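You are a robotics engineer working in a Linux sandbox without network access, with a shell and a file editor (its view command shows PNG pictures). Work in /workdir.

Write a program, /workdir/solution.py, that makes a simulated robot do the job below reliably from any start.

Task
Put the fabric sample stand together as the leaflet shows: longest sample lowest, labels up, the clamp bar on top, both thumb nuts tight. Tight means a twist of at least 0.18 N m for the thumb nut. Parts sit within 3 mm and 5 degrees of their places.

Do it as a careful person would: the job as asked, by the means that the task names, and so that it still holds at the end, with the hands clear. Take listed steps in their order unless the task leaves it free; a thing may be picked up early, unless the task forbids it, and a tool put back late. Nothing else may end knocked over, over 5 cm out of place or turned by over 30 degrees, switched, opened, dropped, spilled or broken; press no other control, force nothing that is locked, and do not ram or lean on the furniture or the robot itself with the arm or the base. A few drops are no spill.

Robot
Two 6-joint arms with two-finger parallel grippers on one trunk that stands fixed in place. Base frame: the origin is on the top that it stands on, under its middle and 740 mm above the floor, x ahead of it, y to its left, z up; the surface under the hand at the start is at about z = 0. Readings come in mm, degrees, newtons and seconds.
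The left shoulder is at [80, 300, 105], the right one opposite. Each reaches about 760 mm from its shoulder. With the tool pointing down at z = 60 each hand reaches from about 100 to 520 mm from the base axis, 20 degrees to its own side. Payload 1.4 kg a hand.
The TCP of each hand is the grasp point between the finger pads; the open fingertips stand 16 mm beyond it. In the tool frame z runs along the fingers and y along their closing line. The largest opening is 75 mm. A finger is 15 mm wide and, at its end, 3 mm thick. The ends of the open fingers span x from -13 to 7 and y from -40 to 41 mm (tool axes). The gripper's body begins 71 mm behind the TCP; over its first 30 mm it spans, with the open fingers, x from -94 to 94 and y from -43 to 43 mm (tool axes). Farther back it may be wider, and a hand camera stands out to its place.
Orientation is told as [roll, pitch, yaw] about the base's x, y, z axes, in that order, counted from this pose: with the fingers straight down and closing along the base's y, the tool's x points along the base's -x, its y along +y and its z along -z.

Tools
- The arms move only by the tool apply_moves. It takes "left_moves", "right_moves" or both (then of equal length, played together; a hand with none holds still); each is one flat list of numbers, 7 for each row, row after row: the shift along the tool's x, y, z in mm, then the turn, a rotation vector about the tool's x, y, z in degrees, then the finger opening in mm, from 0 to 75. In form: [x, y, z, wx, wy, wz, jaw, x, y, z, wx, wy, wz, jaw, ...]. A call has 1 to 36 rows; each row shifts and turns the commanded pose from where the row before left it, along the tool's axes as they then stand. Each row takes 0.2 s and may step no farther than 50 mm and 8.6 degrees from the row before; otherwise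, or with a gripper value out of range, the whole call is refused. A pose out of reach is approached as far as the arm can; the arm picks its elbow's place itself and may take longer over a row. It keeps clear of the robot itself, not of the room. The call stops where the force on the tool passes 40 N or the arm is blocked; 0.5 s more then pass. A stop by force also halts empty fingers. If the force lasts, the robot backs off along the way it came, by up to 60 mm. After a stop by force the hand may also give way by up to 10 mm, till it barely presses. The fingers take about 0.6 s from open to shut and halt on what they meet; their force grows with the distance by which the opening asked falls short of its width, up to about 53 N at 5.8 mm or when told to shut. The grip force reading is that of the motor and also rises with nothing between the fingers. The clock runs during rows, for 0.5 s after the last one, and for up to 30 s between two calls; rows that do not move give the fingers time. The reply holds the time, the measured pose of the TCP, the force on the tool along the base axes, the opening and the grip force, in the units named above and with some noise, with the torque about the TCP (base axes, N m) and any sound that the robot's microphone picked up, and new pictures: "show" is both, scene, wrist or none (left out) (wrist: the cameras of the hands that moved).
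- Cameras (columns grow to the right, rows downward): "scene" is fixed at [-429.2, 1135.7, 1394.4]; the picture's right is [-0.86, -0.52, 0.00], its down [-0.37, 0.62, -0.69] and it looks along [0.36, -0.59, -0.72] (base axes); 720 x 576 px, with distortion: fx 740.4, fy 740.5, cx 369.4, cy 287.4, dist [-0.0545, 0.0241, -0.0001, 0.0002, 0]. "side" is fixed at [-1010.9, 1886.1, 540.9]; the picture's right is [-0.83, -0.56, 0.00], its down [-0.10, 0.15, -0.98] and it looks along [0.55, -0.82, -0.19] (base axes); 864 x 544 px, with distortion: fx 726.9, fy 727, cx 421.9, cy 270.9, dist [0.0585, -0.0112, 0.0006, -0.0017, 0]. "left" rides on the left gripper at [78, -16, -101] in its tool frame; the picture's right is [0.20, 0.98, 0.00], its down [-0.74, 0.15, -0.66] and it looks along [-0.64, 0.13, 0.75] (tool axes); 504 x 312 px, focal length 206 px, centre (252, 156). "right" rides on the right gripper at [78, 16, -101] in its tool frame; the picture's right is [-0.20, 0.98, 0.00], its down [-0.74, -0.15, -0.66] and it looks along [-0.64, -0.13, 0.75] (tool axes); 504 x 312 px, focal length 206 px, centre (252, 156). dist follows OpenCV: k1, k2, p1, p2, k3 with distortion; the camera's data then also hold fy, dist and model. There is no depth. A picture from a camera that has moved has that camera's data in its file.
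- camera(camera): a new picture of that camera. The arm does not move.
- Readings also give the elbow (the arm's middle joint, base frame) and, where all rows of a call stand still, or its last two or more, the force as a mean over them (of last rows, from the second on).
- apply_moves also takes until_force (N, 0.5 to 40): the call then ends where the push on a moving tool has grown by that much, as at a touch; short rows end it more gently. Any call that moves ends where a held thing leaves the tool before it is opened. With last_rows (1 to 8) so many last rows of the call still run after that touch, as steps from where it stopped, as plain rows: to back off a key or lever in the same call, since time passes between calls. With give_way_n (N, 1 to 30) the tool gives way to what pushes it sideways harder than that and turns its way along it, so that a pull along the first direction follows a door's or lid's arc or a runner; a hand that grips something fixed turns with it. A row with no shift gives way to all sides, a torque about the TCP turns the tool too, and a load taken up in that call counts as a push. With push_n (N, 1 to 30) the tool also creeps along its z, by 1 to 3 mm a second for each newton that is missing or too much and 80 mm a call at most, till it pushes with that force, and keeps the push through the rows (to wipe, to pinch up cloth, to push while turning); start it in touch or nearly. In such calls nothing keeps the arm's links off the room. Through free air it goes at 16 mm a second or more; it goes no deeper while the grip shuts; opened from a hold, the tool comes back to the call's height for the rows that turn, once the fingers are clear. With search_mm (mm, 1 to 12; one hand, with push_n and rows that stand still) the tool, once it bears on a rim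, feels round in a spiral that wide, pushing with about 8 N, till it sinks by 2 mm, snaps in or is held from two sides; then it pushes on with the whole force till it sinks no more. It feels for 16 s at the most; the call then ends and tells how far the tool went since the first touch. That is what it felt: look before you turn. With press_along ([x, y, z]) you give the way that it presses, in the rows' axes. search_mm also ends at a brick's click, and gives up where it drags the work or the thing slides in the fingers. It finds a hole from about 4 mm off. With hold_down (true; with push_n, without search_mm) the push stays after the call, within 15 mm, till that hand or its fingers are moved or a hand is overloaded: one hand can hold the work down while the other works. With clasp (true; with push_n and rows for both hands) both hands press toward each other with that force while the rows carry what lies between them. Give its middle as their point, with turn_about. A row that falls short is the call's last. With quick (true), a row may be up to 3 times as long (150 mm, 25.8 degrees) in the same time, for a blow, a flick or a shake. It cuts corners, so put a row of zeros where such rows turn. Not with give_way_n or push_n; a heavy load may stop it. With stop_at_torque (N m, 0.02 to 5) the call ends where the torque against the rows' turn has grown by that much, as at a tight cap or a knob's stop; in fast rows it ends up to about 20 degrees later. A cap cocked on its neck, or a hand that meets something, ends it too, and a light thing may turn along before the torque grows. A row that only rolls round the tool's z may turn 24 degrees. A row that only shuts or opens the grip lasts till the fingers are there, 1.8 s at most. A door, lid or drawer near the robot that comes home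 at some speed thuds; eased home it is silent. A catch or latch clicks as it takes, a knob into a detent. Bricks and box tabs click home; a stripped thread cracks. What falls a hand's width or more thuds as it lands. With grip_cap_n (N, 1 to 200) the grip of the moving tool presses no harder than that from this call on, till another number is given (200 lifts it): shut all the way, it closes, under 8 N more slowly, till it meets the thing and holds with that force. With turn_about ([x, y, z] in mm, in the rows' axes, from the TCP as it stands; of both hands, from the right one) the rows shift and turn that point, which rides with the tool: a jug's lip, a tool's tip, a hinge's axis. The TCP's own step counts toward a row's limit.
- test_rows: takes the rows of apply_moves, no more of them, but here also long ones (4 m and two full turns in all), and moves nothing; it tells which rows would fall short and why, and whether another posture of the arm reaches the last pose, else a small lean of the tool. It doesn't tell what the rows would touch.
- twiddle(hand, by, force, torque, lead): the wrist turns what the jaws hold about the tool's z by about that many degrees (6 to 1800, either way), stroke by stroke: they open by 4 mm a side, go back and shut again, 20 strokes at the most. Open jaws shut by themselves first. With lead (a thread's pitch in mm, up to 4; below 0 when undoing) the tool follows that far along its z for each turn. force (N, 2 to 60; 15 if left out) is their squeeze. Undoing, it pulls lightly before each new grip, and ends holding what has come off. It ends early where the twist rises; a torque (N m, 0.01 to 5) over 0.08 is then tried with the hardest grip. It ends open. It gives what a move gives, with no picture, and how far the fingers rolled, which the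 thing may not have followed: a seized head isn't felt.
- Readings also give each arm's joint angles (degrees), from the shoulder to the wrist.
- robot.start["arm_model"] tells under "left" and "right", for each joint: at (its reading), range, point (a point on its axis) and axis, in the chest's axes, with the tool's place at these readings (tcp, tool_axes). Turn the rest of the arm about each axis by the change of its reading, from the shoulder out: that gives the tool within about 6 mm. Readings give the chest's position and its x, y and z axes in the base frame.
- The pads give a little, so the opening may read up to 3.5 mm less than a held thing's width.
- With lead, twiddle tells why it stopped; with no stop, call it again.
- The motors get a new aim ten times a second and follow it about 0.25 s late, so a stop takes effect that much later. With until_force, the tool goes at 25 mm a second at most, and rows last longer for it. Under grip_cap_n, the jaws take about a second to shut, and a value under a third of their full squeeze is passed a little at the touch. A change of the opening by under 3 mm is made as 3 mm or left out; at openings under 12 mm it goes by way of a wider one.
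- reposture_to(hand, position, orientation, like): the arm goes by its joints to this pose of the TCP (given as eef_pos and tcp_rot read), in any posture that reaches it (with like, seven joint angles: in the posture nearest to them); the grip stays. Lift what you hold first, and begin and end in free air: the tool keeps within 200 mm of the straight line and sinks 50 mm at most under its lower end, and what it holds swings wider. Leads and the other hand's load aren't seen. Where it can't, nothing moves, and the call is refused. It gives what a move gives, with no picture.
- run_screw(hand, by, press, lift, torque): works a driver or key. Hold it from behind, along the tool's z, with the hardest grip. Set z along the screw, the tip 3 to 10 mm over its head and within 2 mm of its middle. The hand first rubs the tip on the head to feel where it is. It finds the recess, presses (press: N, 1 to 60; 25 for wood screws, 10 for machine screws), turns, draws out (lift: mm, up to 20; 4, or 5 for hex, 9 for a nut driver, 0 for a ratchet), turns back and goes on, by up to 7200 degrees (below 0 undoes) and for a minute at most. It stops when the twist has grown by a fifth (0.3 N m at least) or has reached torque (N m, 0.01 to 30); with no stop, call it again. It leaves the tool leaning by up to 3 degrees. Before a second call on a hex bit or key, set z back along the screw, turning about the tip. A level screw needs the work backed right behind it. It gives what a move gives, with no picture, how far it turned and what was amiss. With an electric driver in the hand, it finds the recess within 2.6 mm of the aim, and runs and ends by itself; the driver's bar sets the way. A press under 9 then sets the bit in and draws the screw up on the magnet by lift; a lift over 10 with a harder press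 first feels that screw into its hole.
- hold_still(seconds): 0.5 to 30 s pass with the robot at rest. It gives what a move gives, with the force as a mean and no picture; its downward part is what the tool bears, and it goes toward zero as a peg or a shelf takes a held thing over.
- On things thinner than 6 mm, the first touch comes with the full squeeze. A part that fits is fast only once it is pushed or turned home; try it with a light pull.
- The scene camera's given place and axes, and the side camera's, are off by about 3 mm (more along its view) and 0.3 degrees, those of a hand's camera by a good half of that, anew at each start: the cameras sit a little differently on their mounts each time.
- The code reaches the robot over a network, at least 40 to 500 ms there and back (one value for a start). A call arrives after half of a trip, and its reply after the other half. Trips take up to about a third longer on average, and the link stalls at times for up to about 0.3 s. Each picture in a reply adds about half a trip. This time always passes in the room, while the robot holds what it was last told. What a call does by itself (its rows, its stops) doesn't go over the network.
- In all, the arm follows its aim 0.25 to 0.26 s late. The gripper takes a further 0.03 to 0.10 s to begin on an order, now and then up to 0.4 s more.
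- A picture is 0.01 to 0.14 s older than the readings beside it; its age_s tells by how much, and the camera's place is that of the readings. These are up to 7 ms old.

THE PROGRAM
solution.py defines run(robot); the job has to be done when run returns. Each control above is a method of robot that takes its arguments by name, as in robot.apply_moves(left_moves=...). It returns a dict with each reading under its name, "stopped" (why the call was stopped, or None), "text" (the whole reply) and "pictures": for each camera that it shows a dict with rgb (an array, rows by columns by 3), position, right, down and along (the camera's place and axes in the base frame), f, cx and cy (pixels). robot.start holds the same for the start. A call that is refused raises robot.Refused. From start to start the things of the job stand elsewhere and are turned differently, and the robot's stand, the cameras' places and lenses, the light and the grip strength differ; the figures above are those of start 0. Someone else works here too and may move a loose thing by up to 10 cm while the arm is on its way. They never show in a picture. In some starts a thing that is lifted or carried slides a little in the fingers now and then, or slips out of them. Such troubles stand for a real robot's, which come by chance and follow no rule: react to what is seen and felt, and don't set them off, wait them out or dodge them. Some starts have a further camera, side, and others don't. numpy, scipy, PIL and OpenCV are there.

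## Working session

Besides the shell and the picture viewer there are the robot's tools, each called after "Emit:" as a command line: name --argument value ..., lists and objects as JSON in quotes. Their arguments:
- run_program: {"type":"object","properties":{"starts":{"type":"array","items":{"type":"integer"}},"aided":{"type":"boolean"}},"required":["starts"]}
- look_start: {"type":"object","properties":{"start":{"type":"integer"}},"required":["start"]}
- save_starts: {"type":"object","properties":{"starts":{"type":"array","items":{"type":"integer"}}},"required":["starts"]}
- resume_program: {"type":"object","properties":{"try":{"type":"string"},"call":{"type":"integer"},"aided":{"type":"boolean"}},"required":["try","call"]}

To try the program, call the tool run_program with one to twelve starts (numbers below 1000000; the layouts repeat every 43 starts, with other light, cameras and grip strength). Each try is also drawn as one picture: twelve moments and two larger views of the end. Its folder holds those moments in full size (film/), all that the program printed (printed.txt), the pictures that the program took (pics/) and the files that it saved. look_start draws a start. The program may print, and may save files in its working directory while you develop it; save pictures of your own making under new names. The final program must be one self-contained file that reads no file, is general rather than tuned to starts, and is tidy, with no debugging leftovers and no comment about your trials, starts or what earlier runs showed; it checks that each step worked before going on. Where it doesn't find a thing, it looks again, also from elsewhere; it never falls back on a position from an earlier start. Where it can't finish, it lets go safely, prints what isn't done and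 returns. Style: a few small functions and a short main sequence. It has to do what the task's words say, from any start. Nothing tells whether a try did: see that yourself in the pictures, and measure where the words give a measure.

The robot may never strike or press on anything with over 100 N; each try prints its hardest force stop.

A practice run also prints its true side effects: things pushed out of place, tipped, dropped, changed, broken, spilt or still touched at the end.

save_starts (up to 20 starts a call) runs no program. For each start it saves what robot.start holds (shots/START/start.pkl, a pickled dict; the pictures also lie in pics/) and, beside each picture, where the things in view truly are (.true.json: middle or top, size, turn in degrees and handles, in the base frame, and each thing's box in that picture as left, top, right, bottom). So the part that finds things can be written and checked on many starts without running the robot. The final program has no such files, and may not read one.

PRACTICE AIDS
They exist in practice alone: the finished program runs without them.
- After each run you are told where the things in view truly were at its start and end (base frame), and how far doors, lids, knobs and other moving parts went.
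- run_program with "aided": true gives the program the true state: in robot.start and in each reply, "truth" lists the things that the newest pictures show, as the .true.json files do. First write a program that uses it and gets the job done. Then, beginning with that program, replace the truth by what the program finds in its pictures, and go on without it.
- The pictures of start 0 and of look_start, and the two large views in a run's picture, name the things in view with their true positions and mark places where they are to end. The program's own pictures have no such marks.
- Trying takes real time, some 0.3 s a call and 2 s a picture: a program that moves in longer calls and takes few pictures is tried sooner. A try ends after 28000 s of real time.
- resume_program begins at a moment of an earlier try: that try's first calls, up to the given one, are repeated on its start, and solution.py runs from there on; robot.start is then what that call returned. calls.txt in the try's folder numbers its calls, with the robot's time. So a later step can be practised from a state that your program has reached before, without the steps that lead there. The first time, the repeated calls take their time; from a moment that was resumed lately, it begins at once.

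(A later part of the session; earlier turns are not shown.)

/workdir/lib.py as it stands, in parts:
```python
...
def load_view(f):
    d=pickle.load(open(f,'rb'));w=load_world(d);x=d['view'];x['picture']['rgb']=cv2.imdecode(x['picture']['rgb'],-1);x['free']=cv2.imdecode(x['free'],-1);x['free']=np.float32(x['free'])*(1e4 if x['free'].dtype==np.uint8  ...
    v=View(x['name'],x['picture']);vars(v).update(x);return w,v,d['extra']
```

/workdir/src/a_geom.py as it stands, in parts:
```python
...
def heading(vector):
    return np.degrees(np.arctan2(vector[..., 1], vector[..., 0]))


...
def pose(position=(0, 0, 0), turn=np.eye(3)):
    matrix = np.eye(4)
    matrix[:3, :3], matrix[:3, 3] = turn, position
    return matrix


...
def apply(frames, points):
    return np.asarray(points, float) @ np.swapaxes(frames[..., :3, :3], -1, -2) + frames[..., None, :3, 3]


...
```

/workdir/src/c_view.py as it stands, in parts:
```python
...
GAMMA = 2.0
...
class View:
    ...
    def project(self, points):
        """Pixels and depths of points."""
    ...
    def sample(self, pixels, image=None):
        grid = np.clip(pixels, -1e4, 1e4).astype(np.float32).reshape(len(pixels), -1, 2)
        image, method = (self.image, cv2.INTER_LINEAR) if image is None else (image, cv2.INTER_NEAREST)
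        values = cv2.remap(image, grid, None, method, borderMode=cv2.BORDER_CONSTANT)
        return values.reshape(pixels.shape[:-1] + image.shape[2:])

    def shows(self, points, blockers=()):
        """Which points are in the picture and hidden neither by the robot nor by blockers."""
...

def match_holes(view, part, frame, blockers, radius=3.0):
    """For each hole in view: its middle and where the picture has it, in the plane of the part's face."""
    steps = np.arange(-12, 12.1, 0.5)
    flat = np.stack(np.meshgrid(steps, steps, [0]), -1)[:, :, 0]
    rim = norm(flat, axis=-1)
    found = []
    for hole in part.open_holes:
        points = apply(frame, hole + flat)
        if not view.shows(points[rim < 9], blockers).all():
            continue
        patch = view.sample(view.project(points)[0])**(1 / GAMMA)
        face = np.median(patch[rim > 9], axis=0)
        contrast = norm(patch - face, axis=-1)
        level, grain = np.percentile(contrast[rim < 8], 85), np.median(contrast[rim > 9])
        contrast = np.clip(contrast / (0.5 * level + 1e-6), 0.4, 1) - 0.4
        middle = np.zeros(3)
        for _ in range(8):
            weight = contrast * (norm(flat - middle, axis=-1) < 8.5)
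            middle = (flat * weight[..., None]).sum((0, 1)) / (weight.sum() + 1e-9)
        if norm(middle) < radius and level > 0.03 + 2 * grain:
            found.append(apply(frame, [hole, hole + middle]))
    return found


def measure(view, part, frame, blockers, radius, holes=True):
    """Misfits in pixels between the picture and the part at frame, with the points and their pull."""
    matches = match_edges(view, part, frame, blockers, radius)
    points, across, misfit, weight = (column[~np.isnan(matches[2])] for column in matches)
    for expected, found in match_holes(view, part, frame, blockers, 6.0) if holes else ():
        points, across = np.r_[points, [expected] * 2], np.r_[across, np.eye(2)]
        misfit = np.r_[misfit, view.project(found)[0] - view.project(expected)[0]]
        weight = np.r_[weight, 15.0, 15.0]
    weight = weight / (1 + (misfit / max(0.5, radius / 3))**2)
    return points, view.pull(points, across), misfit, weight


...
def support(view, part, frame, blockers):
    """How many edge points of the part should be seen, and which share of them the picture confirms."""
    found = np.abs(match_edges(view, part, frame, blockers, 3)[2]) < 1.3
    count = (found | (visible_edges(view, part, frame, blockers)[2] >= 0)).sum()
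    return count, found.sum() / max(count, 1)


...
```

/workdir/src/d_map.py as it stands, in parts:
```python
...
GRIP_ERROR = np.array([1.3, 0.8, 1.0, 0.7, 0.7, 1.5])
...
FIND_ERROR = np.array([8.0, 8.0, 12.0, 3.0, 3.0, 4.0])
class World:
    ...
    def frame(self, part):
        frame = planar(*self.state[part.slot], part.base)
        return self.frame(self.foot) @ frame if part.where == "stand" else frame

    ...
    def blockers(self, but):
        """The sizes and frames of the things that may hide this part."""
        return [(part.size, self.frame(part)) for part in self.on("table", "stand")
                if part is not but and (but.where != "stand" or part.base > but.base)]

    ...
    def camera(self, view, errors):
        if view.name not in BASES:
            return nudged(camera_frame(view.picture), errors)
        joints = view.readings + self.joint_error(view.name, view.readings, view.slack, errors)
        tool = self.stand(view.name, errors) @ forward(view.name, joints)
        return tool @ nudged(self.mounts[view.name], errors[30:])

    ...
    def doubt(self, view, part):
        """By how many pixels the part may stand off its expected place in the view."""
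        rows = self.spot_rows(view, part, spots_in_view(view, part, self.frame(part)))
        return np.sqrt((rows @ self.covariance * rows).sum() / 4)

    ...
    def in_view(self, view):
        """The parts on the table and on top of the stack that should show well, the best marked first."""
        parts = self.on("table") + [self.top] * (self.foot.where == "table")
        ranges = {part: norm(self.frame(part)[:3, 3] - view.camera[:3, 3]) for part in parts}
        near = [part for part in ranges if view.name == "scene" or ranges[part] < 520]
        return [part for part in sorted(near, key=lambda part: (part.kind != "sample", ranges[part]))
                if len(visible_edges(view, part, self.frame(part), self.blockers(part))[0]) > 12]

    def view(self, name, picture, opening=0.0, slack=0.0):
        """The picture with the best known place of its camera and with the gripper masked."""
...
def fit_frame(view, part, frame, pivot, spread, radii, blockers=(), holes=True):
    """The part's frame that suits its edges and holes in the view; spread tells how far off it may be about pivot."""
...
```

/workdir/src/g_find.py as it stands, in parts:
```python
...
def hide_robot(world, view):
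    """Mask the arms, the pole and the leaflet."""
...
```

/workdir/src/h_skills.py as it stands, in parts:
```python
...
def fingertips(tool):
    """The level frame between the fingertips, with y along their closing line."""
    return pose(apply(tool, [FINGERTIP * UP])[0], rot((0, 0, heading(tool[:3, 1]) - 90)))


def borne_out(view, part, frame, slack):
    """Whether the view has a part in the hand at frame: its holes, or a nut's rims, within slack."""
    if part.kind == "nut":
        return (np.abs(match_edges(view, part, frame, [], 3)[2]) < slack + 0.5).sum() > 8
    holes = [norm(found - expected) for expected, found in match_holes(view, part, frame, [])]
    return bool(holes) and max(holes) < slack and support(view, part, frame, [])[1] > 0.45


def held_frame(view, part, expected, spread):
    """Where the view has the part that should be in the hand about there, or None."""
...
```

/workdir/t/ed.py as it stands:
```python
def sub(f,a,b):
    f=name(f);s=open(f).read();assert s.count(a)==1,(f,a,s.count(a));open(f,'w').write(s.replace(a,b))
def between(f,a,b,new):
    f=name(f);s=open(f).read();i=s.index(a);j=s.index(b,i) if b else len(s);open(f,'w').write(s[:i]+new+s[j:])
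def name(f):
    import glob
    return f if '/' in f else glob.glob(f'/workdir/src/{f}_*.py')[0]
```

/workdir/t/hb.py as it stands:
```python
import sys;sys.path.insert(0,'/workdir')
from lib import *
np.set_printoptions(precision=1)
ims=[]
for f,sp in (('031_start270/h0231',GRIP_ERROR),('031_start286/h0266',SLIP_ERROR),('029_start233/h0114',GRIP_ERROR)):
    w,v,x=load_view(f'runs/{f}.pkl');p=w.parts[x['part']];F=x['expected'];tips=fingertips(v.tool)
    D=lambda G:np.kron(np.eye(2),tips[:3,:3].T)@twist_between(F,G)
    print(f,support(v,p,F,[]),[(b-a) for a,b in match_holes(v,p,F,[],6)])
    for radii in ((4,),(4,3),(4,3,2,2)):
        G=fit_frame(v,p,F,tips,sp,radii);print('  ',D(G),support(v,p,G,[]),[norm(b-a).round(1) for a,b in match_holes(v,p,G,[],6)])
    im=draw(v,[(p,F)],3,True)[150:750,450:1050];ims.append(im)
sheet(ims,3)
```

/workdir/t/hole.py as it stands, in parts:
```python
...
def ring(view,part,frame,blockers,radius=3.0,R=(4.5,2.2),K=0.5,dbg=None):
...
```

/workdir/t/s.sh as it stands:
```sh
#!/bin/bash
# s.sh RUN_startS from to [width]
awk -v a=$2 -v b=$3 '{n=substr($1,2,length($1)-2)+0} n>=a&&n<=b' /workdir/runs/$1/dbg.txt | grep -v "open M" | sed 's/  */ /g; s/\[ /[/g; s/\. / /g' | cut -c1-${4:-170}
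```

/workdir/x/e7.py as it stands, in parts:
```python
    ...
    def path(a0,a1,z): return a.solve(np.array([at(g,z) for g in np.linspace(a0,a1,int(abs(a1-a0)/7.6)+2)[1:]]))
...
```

```bash
cd /workdir && export OMP_NUM_THREADS=1 OPENBLAS_NUM_THREADS=1; cat > t/hole2.py <<'E'
import sys;sys.path.insert(0,'/workdir/t')
from hole import *
S={}
def add(k,v,p,F,B):
    for name,G in (('on',F),('off',F@pose((-18,6,0)))):
        d=[];ring(v,p,G,B,6,(5,3),1.0,d);S.setdefault((k,p.kind,name),[]).extend((x[0],*x[2][:2]) for x in d)
    S.setdefault((k,p.kind,'old'),[]).extend((1,*((b-a)@F[:3,:2])) for a,b in match_holes(v,p,F,B,6))
for f in sorted(glob.glob('runs/031*/h*.pkl')):
    w,v,x=load_view(f);p=w.parts[x['part']]
    if p.kind!='nut': add('hand',v,p,fit_frame(v,p,x['expected'],fingertips(v.tool),GRIP_ERROR,(4,3,2,2),holes=False),[])
for f in sorted(glob.glob('runs/031*/o*.pkl'))[::7]:
    w,v,x=load_view(f);hide_robot(w,v)
    for p in w.in_view(v):
        if len(p.open_holes) and w.doubt(v,p)<8:
            B=w.blockers(p);F=w.frame(p);F=fit_frame(v,p,F,F,FIND_ERROR/2,(4,3,2,2),B,holes=False);r=norm(F[:3,3]-v.camera[:3,3])
            if support(v,p,F,B)[1]>.7: add('scene' if v.name=='scene' else 'far' if r>300 else 'near',v,p,F,B)
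for k,a in sorted(S.items()):
    a=np.array(a)
    if len(a): print(k,len(a),np.percentile(a[:,0],[1,10,50,90,99]),'err p50/90',np.percentile(norm(a[:,1:],axis=1),[50,90]) if k[2]!='off' else '')
E
python3 t/hole2.py
```

```text
('far', 'bar', 'off') 12 [0.06 0.06 0.07 0.18 0.2 ] err p50/90 
('far', 'bar', 'old') 10 [1. 1. 1. 1. 1.] err p50/90 [1.41 4.3 ]
('far', 'bar', 'on') 12 [0.17 0.17 0.19 0.22 0.24] err p50/90 [0.56 2.52]
('far', 'sample', 'off') 61 [0.02 0.06 0.09 0.14 0.19] err p50/90 
('far', 'sample', 'old') 54 [1. 1. 1. 1. 1.] err p50/90 [0.89 2.38]
('far', 'sample', 'on') 56 [0.17 0.23 0.29 0.34 0.35] err p50/90 [0.9  3.05]
('hand', 'bar', 'off') 46 [0.05 0.06 0.08 0.12 0.14] err p50/90 
('hand', 'bar', 'old') 44 [1. 1. 1. 1. 1.] err p50/90 [0.89 4.62]
('hand', 'bar', 'on') 46 [0.11 0.13 0.15 0.18 0.2 ] err p50/90 [0.59 0.97]
('hand', 'sample', 'off') 335 [0.04 0.05 0.08 0.12 0.18] err p50/90 
('hand', 'sample', 'old') 324 [1. 1. 1. 1. 1.] err p50/90 [0.68 1.69]
('hand', 'sample', 'on') 329 [0.1  0.18 0.23 0.29 0.31] err p50/90 [0.5 1.5]
('near', 'bar', 'off') 16 [0.06 0.06 0.07 0.1  0.1 ] err p50/90 
('near', 'bar', 'old') 16 [1. 1. 1. 1. 1.] err p50/90 [0.58 1.1 ]
('near', 'bar', 'on') 16 [0.13 0.15 0.16 0.18 0.22] err p50/90 [0.58 0.77]
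('near', 'sample', 'off') 97 [0.04 0.05 0.08 0.12 0.15] err p50/90 
('near', 'sample', 'old') 94 [1. 1. 1. 1. 1.] err p50/90 [0.54 1.16]
('near', 'sample', 'on') 96 [0.07 0.2  0.27 0.32 0.33] err p50/90 [0.39 1.16]
('scene', 'bar', 'off') 21 [0.03 0.06 0.13 0.16 0.19] err p50/90 
('scene', 'bar', 'old') 26 [1. 1. 1. 1. 1.] err p50/90 [2.25 4.03]
('scene', 'bar', 'on') 26 [0.21 0.23 0.24 0.25 0.27] err p50/90 [0.4  0.81]
('scene', 'sample', 'off') 47 [0.08 0.09 0.13 0.2  0.31] err p50/90 
('scene', 'sample', 'old') 47 [1. 1. 1. 1. 1.] err p50/90 [0.61 1.  ]
('scene', 'sample', 'on') 48 [0.16 0.3  0.37 0.4  0.41] err p50/90 [0.68 1.19]
```

```bash
cd /workdir && export OMP_NUM_THREADS=1 OPENBLAS_NUM_THREADS=1; python3 - <<'E'
import sys;sys.path.insert(0,'t')
from ed import *
between('c','def match_holes','def measure','''def match_holes(view, part, frame, blockers, radius=3.0):
    """For each hole in view: its middle and where the picture has a ring of edges, in the plane of the part's face."""
    steps = np.arange(-14, 14.1, 0.5)
    flat = np.stack(np.meshgrid(steps, steps, [0]), -1)[:, :, 0]
    rim, found = norm(flat, axis=-1), []
    ring = (np.exp(2j * np.radians(heading(flat)) - ((rim - 5) / 3)**4))[12:-12, 12:-12]
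    for hole in part.open_holes:
        points = apply(frame, hole + flat)
        if not view.shows(points[rim < 9], blockers).all():
            continue
        down, right = np.gradient(cv2.GaussianBlur(view.sample(view.project(points)[0])**(1 / GAMMA), (0, 0), 1), axis=(0, 1))
        size = norm(right + 1j * down, axis=-1)
        edges = ((right + 1j * down)**2).sum(-1) / (size**2 + (0.003 + 0.8 * np.percentile(size[rim < 9], 90))**2)
        score = (cv2.filter2D(edges.real, -1, ring.real) + cv2.filter2D(edges.imag, -1, ring.imag)) * (rim < 7)
        weight = np.maximum(score - 0.8 * score.max(), 0)
        middle = (flat * weight[..., None]).sum((0, 1)) / (weight.sum() + 1e-9)
        if norm(middle) < radius and score.max() > 0.07 * abs(ring).sum():
            found.append(apply(frame, [hole, hole + middle]))
    return found


''')
sub('h','''    holes = [norm(found - expected) for expected, found in match_holes(view, part, frame, [])]
    return bool(holes) and max(holes) < slack and support(view, part, frame, [])[1] > 0.45''','''    holes = [norm(found - expected) for expected, found in match_holes(view, part, frame, [])]
    share = support(view, part, frame, [])[1]
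    return max(holes) < slack and share > 0.45 if holes else share > 0.8''')
E
cat > t/hole3.py <<'E'
import sys;sys.path.insert(0,'/workdir')
from lib import *
n=bad=0;off=[0,0];res=[]
for f in sorted(glob.glob('runs/031*/h*.pkl')+glob.glob('runs/029*/h*.pkl')):
    w,v,x=load_view(f);p=w.parts[x['part']]
    if p.kind=='nut': continue
    F=held_frame(v,p,x['expected'],GRIP_ERROR);n+=1
    if F is None: print('bad',f);continue
    H=match_holes(v,p,F,[]);res+=[norm(b-a) for a,b in H]
    if not H: print('no holes',f)
    off[0]+=len(match_holes(v,p,F@pose((-18,6,0)),[],6));off[1]+=len(H)
print(n,off,np.percentile(res,[50,90,99]))
E
python3 t/hole3.py
```

```text
bad runs/031_start264/h0073.pkl
bad runs/031_start272/h0152.pkl
no holes runs/031_start292/h0122.pkl
bad runs/031_start295/h0088.pkl
bad runs/031_start296/h0310.pkl
bad runs/031_start296/h0317.pkl
343 [159, 643] [0.16 0.4  0.93]
```

```bash
cd /workdir && export OMP_NUM_THREADS=1 OPENBLAS_NUM_THREADS=1; python3 - <<'E'
import sys;sys.path.insert(0,'t')
from ed import *
sub('c','> 0.07 * abs','> 0.095 * abs')
E
python3 t/hole3.py; sed -i "s/for f,sp in .*/for f,sp in [(a,GRIP_ERROR) for a in sys.argv[1:]]:/" t/hb.py; python3 t/hb.py 031_start272/h0152 031_start295/h0088 | sed 's/np\.[a-z0-9]*//g'
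```

```text
bad runs/031_start264/h0073.pkl
bad runs/031_start272/h0152.pkl
no holes runs/031_start292/h0122.pkl
bad runs/031_start295/h0088.pkl
bad runs/031_start296/h0310.pkl
bad runs/031_start296/h0317.pkl
343 [44, 642] [0.15 0.39 0.89]
031_start272/h0152 ((52), (0.6538461538461539)) [array([-4.6, -3.1,  0. ]), array([-4. , -2.6,  0. ])]
   [-0.4 -0.6 -0.9  0.1  0.1  0.2] ((49), (0.8163265306122449)) [(1.4), (1.5)]
   [-0.5 -0.8 -1.   0.3  0.   0.3] ((49), (0.9795918367346939)) [(0.7), (1.8)]
   [-0.5 -0.9 -1.1  0.4  0.   0.4] ((49), (0.9795918367346939)) [(0.5), (1.9)]
031_start295/h0088 ((42), (0.9047619047619048)) [array([ 0.4, -0.7,  0. ]), array([-0.8, -3.9,  0. ])]
   [-0.1 -0.  -0.5  0.  -0.1  0.1] ((44), (0.9545454545454546)) [(0.5), (2.8)]
   [-0.  -0.1 -0.6  0.  -0.1  0.1] ((44), (0.9772727272727273)) [(0.5), (2.6)]
   [ 0.2 -0.1 -0.7  0.1 -0.1  0. ] ((44), (0.9772727272727273)) [(0.4), (2.8)]
```

View /workdir/v/m.png

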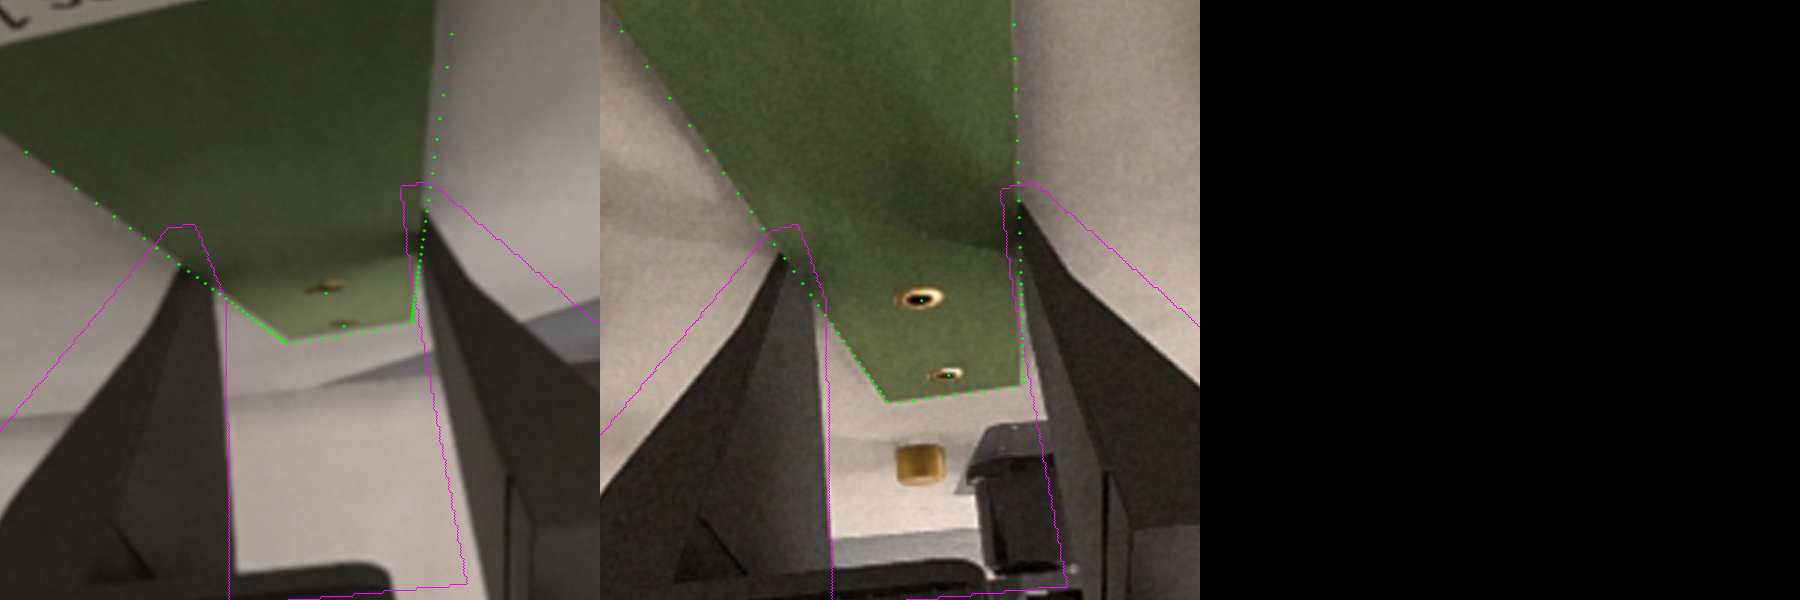

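```bash
cd /workdir && export OMP_NUM_THREADS=1 OPENBLAS_NUM_THREADS=1; python3 - <<'E'
import sys;sys.path.insert(0,'t')
from ed import *
sub('h','''    holes = [norm(found - expected) for expected, found in match_holes(view, part, frame, [])]
''','''    misses = [min(norm(np.diff(pair, axis=0)), norm(np.diff(view.project(pair)[0], axis=0)))
              for pair in match_holes(view, part, frame, [])]
''')
sub('h','return max(holes) < slack and share > 0.45 if holes else share > 0.8','return np.mean(misses) < slack and share > 0.45 if misses else share > 0.8')
E
python3 t/hole3.py; t/s.sh 031_start292 238 284 | head -50; t/s.sh 031_start272 40 110 | grep -v "held\|grip\|tap\|scene" | head -30
```

```text
bad runs/031_start264/h0073.pkl
no holes runs/031_start292/h0122.pkl
bad runs/031_start296/h0317.pkl
343 [45, 648] [0.16 0.4  1.05]
[239] obs right dcam 0.3 0.1 clam | lost beig
[240] obs scene dcam 0.1 0.0 foot red beig grey clam firs | lost 
[240] PLAN t=761 beige sample [802.5 -219.2 0 -92.5] ('drag', 'right', 13.4, array([57.2, -13 , 8 , -175.6]), 54, array([496.3, -342.3, 0 , -92.5]))
[242] obs right dcam 1.1 0.1 beig clam | lost 
[244] obs right dcam 1.1 0.1 beig | lost 
[245] over [-2 -0.9 3.8 0 1.2 -0.2] [802.2 -218.8 0 -91.9] [([802.0, -218.0, 4.0], 177.0, 0)]
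[249] PLAN t=779 beige sample [495.6 -341 0 -92.5] ('mount', 'right', 1.4, array([-36.3, 0 , 0 , 180 ]), 15, array([49.5, 0 , 59.8, 0 ]))
[251] obs right dcam 1.2 0.2 foot beig? grey clam | lost 
[253] obs right dcam 0.4 0.1 foot beig? grey clam | lost 
[253] TROUBLE the beige sample isn't where it was
[257] obs right dcam 0.0 0.0 beig clam | lost 
[258] obs scene dcam 0.2 0.0 foot red beig grey clam firs | lost 
[258] PLAN t=814 beige sample [766 -246.9 0 -110.3] ('drag', 'right', 12.1, array([34.3, -13 , 8 , -157.6]), 48, array([488.1, -360 , 0 , -110.3]))
[260] obs right dcam 0.8 0.1 beig clam | lost 
[262] obs right dcam 0.5 0.1 beig | lost 
[263] over [1 -1.7 20.9 -0 -0.5 -0 ] [764.9 -246.4 0 -110.3] [([766.0, -245.0, 4.0], 159.0, 0)]
[266] PLAN t=831 beige sample [487.3 -358.5 0 -110 ] ('mount', 'right', 1.1, array([12.1, 0 , 0 , 180 ]), 15, array([49.5, 0 , 59.8, 0 ]))
[268] obs right dcam 0.9 0.2 beig? grey clam | lost 
[270] obs right dcam 0.3 0.1 beig? grey clam | lost 
[270] TROUBLE the beige sample isn't where it was
[274] obs right dcam 0.2 0.1 beig clam | lost 
[275] obs scene dcam 0.1 0.0 foot red beig grey clam firs | lost 
[275] PLAN t=870 beige sample [763.7 -246 0 -111.9] ('drag', 'right', 12.0, array([60.5, -0 , 8 , -158.3]), 48, array([481.5, -347.7, 0 , -111.9]))
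[277] obs right dcam 1.4 0.2 beig clam | lost 
[279] obs right dcam 0.4 0.1 beig | lost 
[280] over [0.3 -0.6 19.7 0.1 -0.5 -0.1] [763.3 -246.6 0 -111.2] [([763.0, -246.0, 4.0], 159.0, 0)]
[283] TROUBLE the beige sample can't be fitted
[284] END t=892 clock 646.3 [('left', array([-0.3, 0.6, 0.4, 2.4, 0.2, -2.7])), ('right', array([0.3, 0.5, -0.2, 4.3, -1 , -1.3]))]
[43] let go [362 -178.8 19.3 0.5] [360.7 -179.5 19.8 -0.4] [([363.0, -181.0, 24.0], -89.0, 0)]
[45] PLAN t=228 teal sample [133 -119.7 0 112.7] ('mount', 'right', 0.5, array([30.1, 0 , 0 , 180 ]), 15, array([7.5, 0 , 27.8, 0 ]))
[47] obs right dcam 2.0 0.5 teal gree red firs | lost 
[49] obs right dcam 0.4 0.1 teal? gree red | lost 
[49] TROUBLE the teal sample isn't where it was
[53] obs right dcam 0.4 0.0 gree red firs seco | lost teal
[58] obs left dcam 0.6 0.1 foot navy teal red clam | lost 
[59] PLAN t=285 teal sample [133.7 -120.4 0 112.8] ('mount', 'right', 1.5, array([-6., 0., 0., 180.]), 15, array([7.5, 0 , 27.8, 0 ]))
[63] obs right dcam 0.6 0.3 foot teal? red seco | lost 
[65] obs right dcam 0.7 0.3 foot teal? gree red | lost 
[65] TROUBLE the teal sample isn't where it was
[69] obs right dcam 0.2 0.0 gree red firs seco | lost teal
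[74] obs left dcam 0.3 0.1 foot navy teal red clam | lost 
[75] PLAN t=354 teal sample [133 -120.1 0 112.7] ('mount', 'right', 2.2, array([54.3, 0 , 0 , 180 ]), 24, array([7.5, 0 , 27.8, 0 ]))
[79] obs right dcam 0.5 0.2 teal gree red firs | lost 
[81] obs right dcam 0.4 0.2 teal? gree red firs | lost 
[81] TROUBLE the teal sample isn't where it was
[85] obs right dcam 0.2 0.1 gree red firs seco | lost teal
[90] obs left dcam 0.2 0.2 foot navy teal red clam | lost 
[91] PLAN t=417 teal sample [133.3 -120.9 0 112.8] ('mount', 'right', 3.0, array([18.1, 0 , 0 , 180 ]), 8, array([7.5, 0 , 27.8, 0 ]))
[95] obs right dcam 0.6 0.3 teal gree red | lost 
[97] obs right dcam 0.1 0.1 teal? gree red | lost 
[97] TROUBLE the teal sample isn't where it was
[101] obs right dcam 0.4 0.1 gree red firs seco | lost teal
[106] obs left dcam 0.1 0.0 foot navy teal red clam | lost 
[107] PLAN t=478 teal sample [132.9 -121 0 112.8] ('lay', 'left', 3.0, array([18.1, 0 , 0 , -0 ]), 8, array([140., 25., 0., 100.]))
[109] obs left dcam 2.4 0.2 foot navy teal yell red clam | lost 
```

```bash
cd /workdir && wc -l src/*.py && cat src/a_geom.py src/b_parts.py
```

```text
  136 src/a_geom.py
   70 src/b_parts.py
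  218 src/c_view.py
  202 src/d_map.py
  287 src/e_plan.py
  155 src/f_arm.py
  152 src/g_find.py
  246 src/h_skills.py
  134 src/i_job.py
 1600 total
"""Put the fabric sample stand together.

The cameras feed one map that holds the places of the parts and the errors of the arms.
Each part is taken by a planned grasp, measured in the hand, and lowered onto the posts.
Lengths are in mm, angles in degrees, forces in newtons.
"""
from contextlib import suppress
from dataclasses import dataclass
from itertools import product

import cv2
import numpy as np
from numpy.linalg import inv, norm
from scipy.spatial.transform import Rotation

# ---------------------------------------------------------------- geometry and kinematics

DOWN = np.diag([-1.0, 1.0, -1.0])
UP = np.array([0.0, 0.0, 1.0])
BASES = {"left": np.array([60.0, 300.0]), "right": np.array([60.0, -300.0])}
OTHER = {"left": "right", "right": "left"}
SHOULDER_OUT, SHOULDER_HEIGHT = 20.0, 105.1
LINKS = np.array([264.0, 252.24, 74.0])
ELBOW_STRAIGHT = 13.77
WRIST_IN_TOOL = np.array([-44.0, 0.0, -166.3])
JOINT_LOW = np.array([-140.0, -80.0, 26.0, -85.0, -80.0, -111.0])
JOINT_HIGH = np.array([140.0, 110.0, 165.0, 85.0, 80.0, 111.0])
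JOINT_ENDS = np.array([147.0, 117.0, 174.0, 87.5, 87.5, 117.5])
LEVERS = np.array([7.5, 7.0, 5.5, 4.2, 3.0, 1.6])
SWING, SHOULDER = np.eye(6)[:2]
FOLDED = np.array([0.0, -18.0, 118.0, 62.0, 0.0, 0.0])
FINGERTIP = 16.0
TIP = np.array([[1, 0, 0, 0], [0, 1, 0, 0], [0, 0, 1, -FINGERTIP], [0, 0, 0, 1]])


def rot(vector):
    return cv2.Rodrigues(np.radians(np.asarray(vector, float)))[0]


def rotvec(matrix):
    return Rotation.from_matrix(matrix).as_rotvec(degrees=True)


def unit(angle):
    return np.array([np.cos(np.radians(angle)), np.sin(np.radians(angle)), 0.0])


def heading(vector):
    return np.degrees(np.arctan2(vector[..., 1], vector[..., 0]))


def wrap(angle):
    return (angle + 180) % 360 - 180


def pose(position=(0, 0, 0), turn=np.eye(3)):
    matrix = np.eye(4)
    matrix[:3, :3], matrix[:3, 3] = turn, position
    return matrix


def planar(x, y, yaw, z=0.0):
    return pose((x, y, z), rot((0, 0, yaw)))


def raised(poses, height):
    return pose((0, 0, height)) @ poses


def nudged(frame, twist):
    """The frame shifted by twist[:3] and turned about its own origin by twist[3:]."""
    return pose(frame[:3, 3] + twist[:3], rot(twist[3:]) @ frame[:3, :3])


def twist_between(start, end):
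    return np.r_[end[:3, 3] - start[:3, 3], rotvec(end[:3, :3] @ start[:3, :3].T)]


def apply(frames, points):
    return np.asarray(points, float) @ np.swapaxes(frames[..., :3, :3], -1, -2) + frames[..., None, :3, 3]


def arm_points(side, joints):
    """Shoulder, elbow, wrist pitch joint and wrist middle for joints of shape (..., 6)."""
    pitch = np.radians(np.cumsum(joints[..., 1:4], -1) - [0, ELBOW_STRAIGHT, 0])
    zero = np.zeros_like(pitch[..., :1])
    out = SHOULDER_OUT + np.concatenate([zero, np.cumsum(LINKS * np.sin(pitch), -1)], -1)
    up = SHOULDER_HEIGHT + np.concatenate([zero, np.cumsum(LINKS * np.cos(pitch), -1)], -1)
    swing = np.radians(joints[..., :1])
    return np.stack([BASES[side][0] + out * np.cos(swing), BASES[side][1] + out * np.sin(swing), up], -1)


def forward(side, joints):
    """Tool poses for joints (swing, shoulder, elbow, wrist pitch, wrist yaw, roll)."""
    joints = np.asarray(joints, float)
    flat = joints.reshape(-1, 6)
    wrist = np.c_[flat[:, 1:4].sum(1) - 180, flat[:, 4:]]
    turn = Rotation.from_rotvec(flat[:, :1] * UP, degrees=True) * Rotation.from_euler("YXZ", wrist, degrees=True)
    poses = np.tile(np.eye(4), (len(flat), 1, 1))
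    poses[:, :3, :3] = turn.as_matrix() @ DOWN
    poses[:, :3, 3] = arm_points(side, flat)[:, 3] - poses[:, :3, :3] @ WRIST_IN_TOOL
    return poses.reshape(joints.shape[:-1] + (4, 4))


def inverse(side, poses):
    """Joints for tool poses; the elbow comes out straight where a pose is too far away."""
    wrist = poses[..., :3, 3] + poses[..., :3, :3] @ WRIST_IN_TOOL
    offset = wrist[..., :2] - BASES[side]
    swing = np.arctan2(offset[..., 1], offset[..., 0])
    turn = poses[..., :3, :3] @ DOWN
    cos, sin = np.cos(swing)[..., None], np.sin(swing)[..., None]
    along, across = cos * turn[..., 0, :] + sin * turn[..., 1, :], cos * turn[..., 1, :] - sin * turn[..., 0, :]
    pitch = np.arctan2(along[..., 2], turn[..., 2, 2])
    yaw, roll = -np.arcsin(np.clip(across[..., 2], -1, 1)), np.arctan2(across[..., 0], across[..., 1])
    out = norm(offset, axis=-1) - SHOULDER_OUT + LINKS[2] * np.sin(pitch)
    up = wrist[..., 2] - SHOULDER_HEIGHT + LINKS[2] * np.cos(pitch)
    bend = np.arccos(np.clip((out**2 + up**2 - LINKS[0]**2 - LINKS[1]**2) / (2 * LINKS[0] * LINKS[1]), -1, 1))
    shoulder = np.arctan2(out, up) - np.arctan2(LINKS[1] * np.sin(bend), LINKS[0] + LINKS[1] * np.cos(bend))
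    elbow = bend + np.radians(ELBOW_STRAIGHT)
    return np.degrees(np.stack([swing, shoulder, elbow, pitch + np.pi - shoulder - elbow, yaw, roll], -1))


def read_pose(reply, side):
    turn = Rotation.from_euler("xyz", reply[side + "_tcp_rot"], degrees=True).as_matrix()
    return pose(reply[side + "_eef_pos"], turn @ DOWN)


def tool_pose(position, yaw=0.0, lean=0.0):
    """Fingers down, closing across the direction yaw, with their tips swung ahead by lean."""
    return pose(position, rot((0, 0, yaw)) @ rot((0, -lean, 0)) @ DOWN)


def sensitivity(function, at, step=0.05):
    """Columns: the twist of the frame function(at) for a unit change of each entry of at."""
    frame = function(at)
    return np.array([twist_between(frame, function(at + step * one)) / step for one in np.eye(len(at))]).T
# ---------------------------------------------------------------- the parts

HOLE_FROM_END, HOLE_SPACING, LABEL_FROM_END = 22.0, 58.0, 8.0
NUT_LEAD_IN, NUT_CHAMFER = 6.5, 1.0
POSTS = np.array([[42.0, 0.0, 98.0], [100.0, 0.0, 98.0]])


@dataclass(eq=False)
class Part:
    """A part of the stand. Its frame lies in the middle of its underside, x toward its holes."""
    name: str
    kind: str
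    size: tuple
    colour: tuple
    where: str = "lost"
    base: float = 0.0
    slot: slice = None
    tried: tuple = ()
    tight: bool = False

    @property
    def done(self):
        return self.where == "stand" and (self.tight or self.kind != "nut")

    @property
    def faint(self):
        """Whether the part is nearly as pale as the table and its label."""
        return min(self.colour) > 0.8

    @property
    def holes(self):
        far = self.size[0] / 2 - HOLE_FROM_END
        holes = np.array([[far - HOLE_SPACING, 0, self.size[2]], [far, 0, self.size[2]]])
        return holes if self.kind in ("sample", "bar") else holes[:0]

    @property
    def open_holes(self):
        return self.holes[:0] if self.where == "stand" else self.holes

    def outline(self, step=6.0):
        """Points around the underside and their outward normals."""
        half = np.array([*self.size[:2], 0]) / 2
        if self.kind == "nut":
            normals = np.array([unit(angle) for angle in range(0, 360, 12)])
            return normals * (half - NUT_CHAMFER), normals
        points, normals = [], []
        for angle in range(0, 360, 90):
            normal, tangent = unit(angle), unit(angle + 90)
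            reach = abs(tangent @ half) - 4
            for along in np.linspace(-reach, reach, int(2 * reach / step) + 2):
                points.append(normal * half + tangent * along)
                normals.append(normal)
        return np.array(points), np.array(normals)


def kit():
    """The foot and the parts in the leaflet's order, with their colours as parts of the table's."""
    return [
        Part("foot", "foot", (280, 95.4, 19.2), (0.35, 0.36, 0.385)),
        Part("navy sample", "sample", (250, 50, 8), (0.30, 0.35, 0.51)),
        Part("teal sample", "sample", (229, 50, 8), (0.30, 0.60, 0.68)),
        Part("green sample", "sample", (208, 50, 8), (0.50, 0.60, 0.42)),
        Part("yellow sample", "sample", (187, 50, 8), (1.02, 0.89, 0.29)),
        Part("red sample", "sample", (166, 50, 8), (0.87, 0.43, 0.365)),
        Part("beige sample", "sample", (145, 50, 8), (0.97, 0.93, 0.87)),
        Part("grey sample", "sample", (124, 50, 8), (0.67, 0.675, 0.74)),
        Part("clamp bar", "bar", (102, 50, 10), (0.50, 0.37, 0.31)),
        Part("first thumb nut", "nut", (26.6, 26.6, 16.6), (0.80, 0.63, 0.30)),
        Part("second thumb nut", "nut", (26.6, 26.6, 16.6), (0.80, 0.63, 0.30)),
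    ]
```

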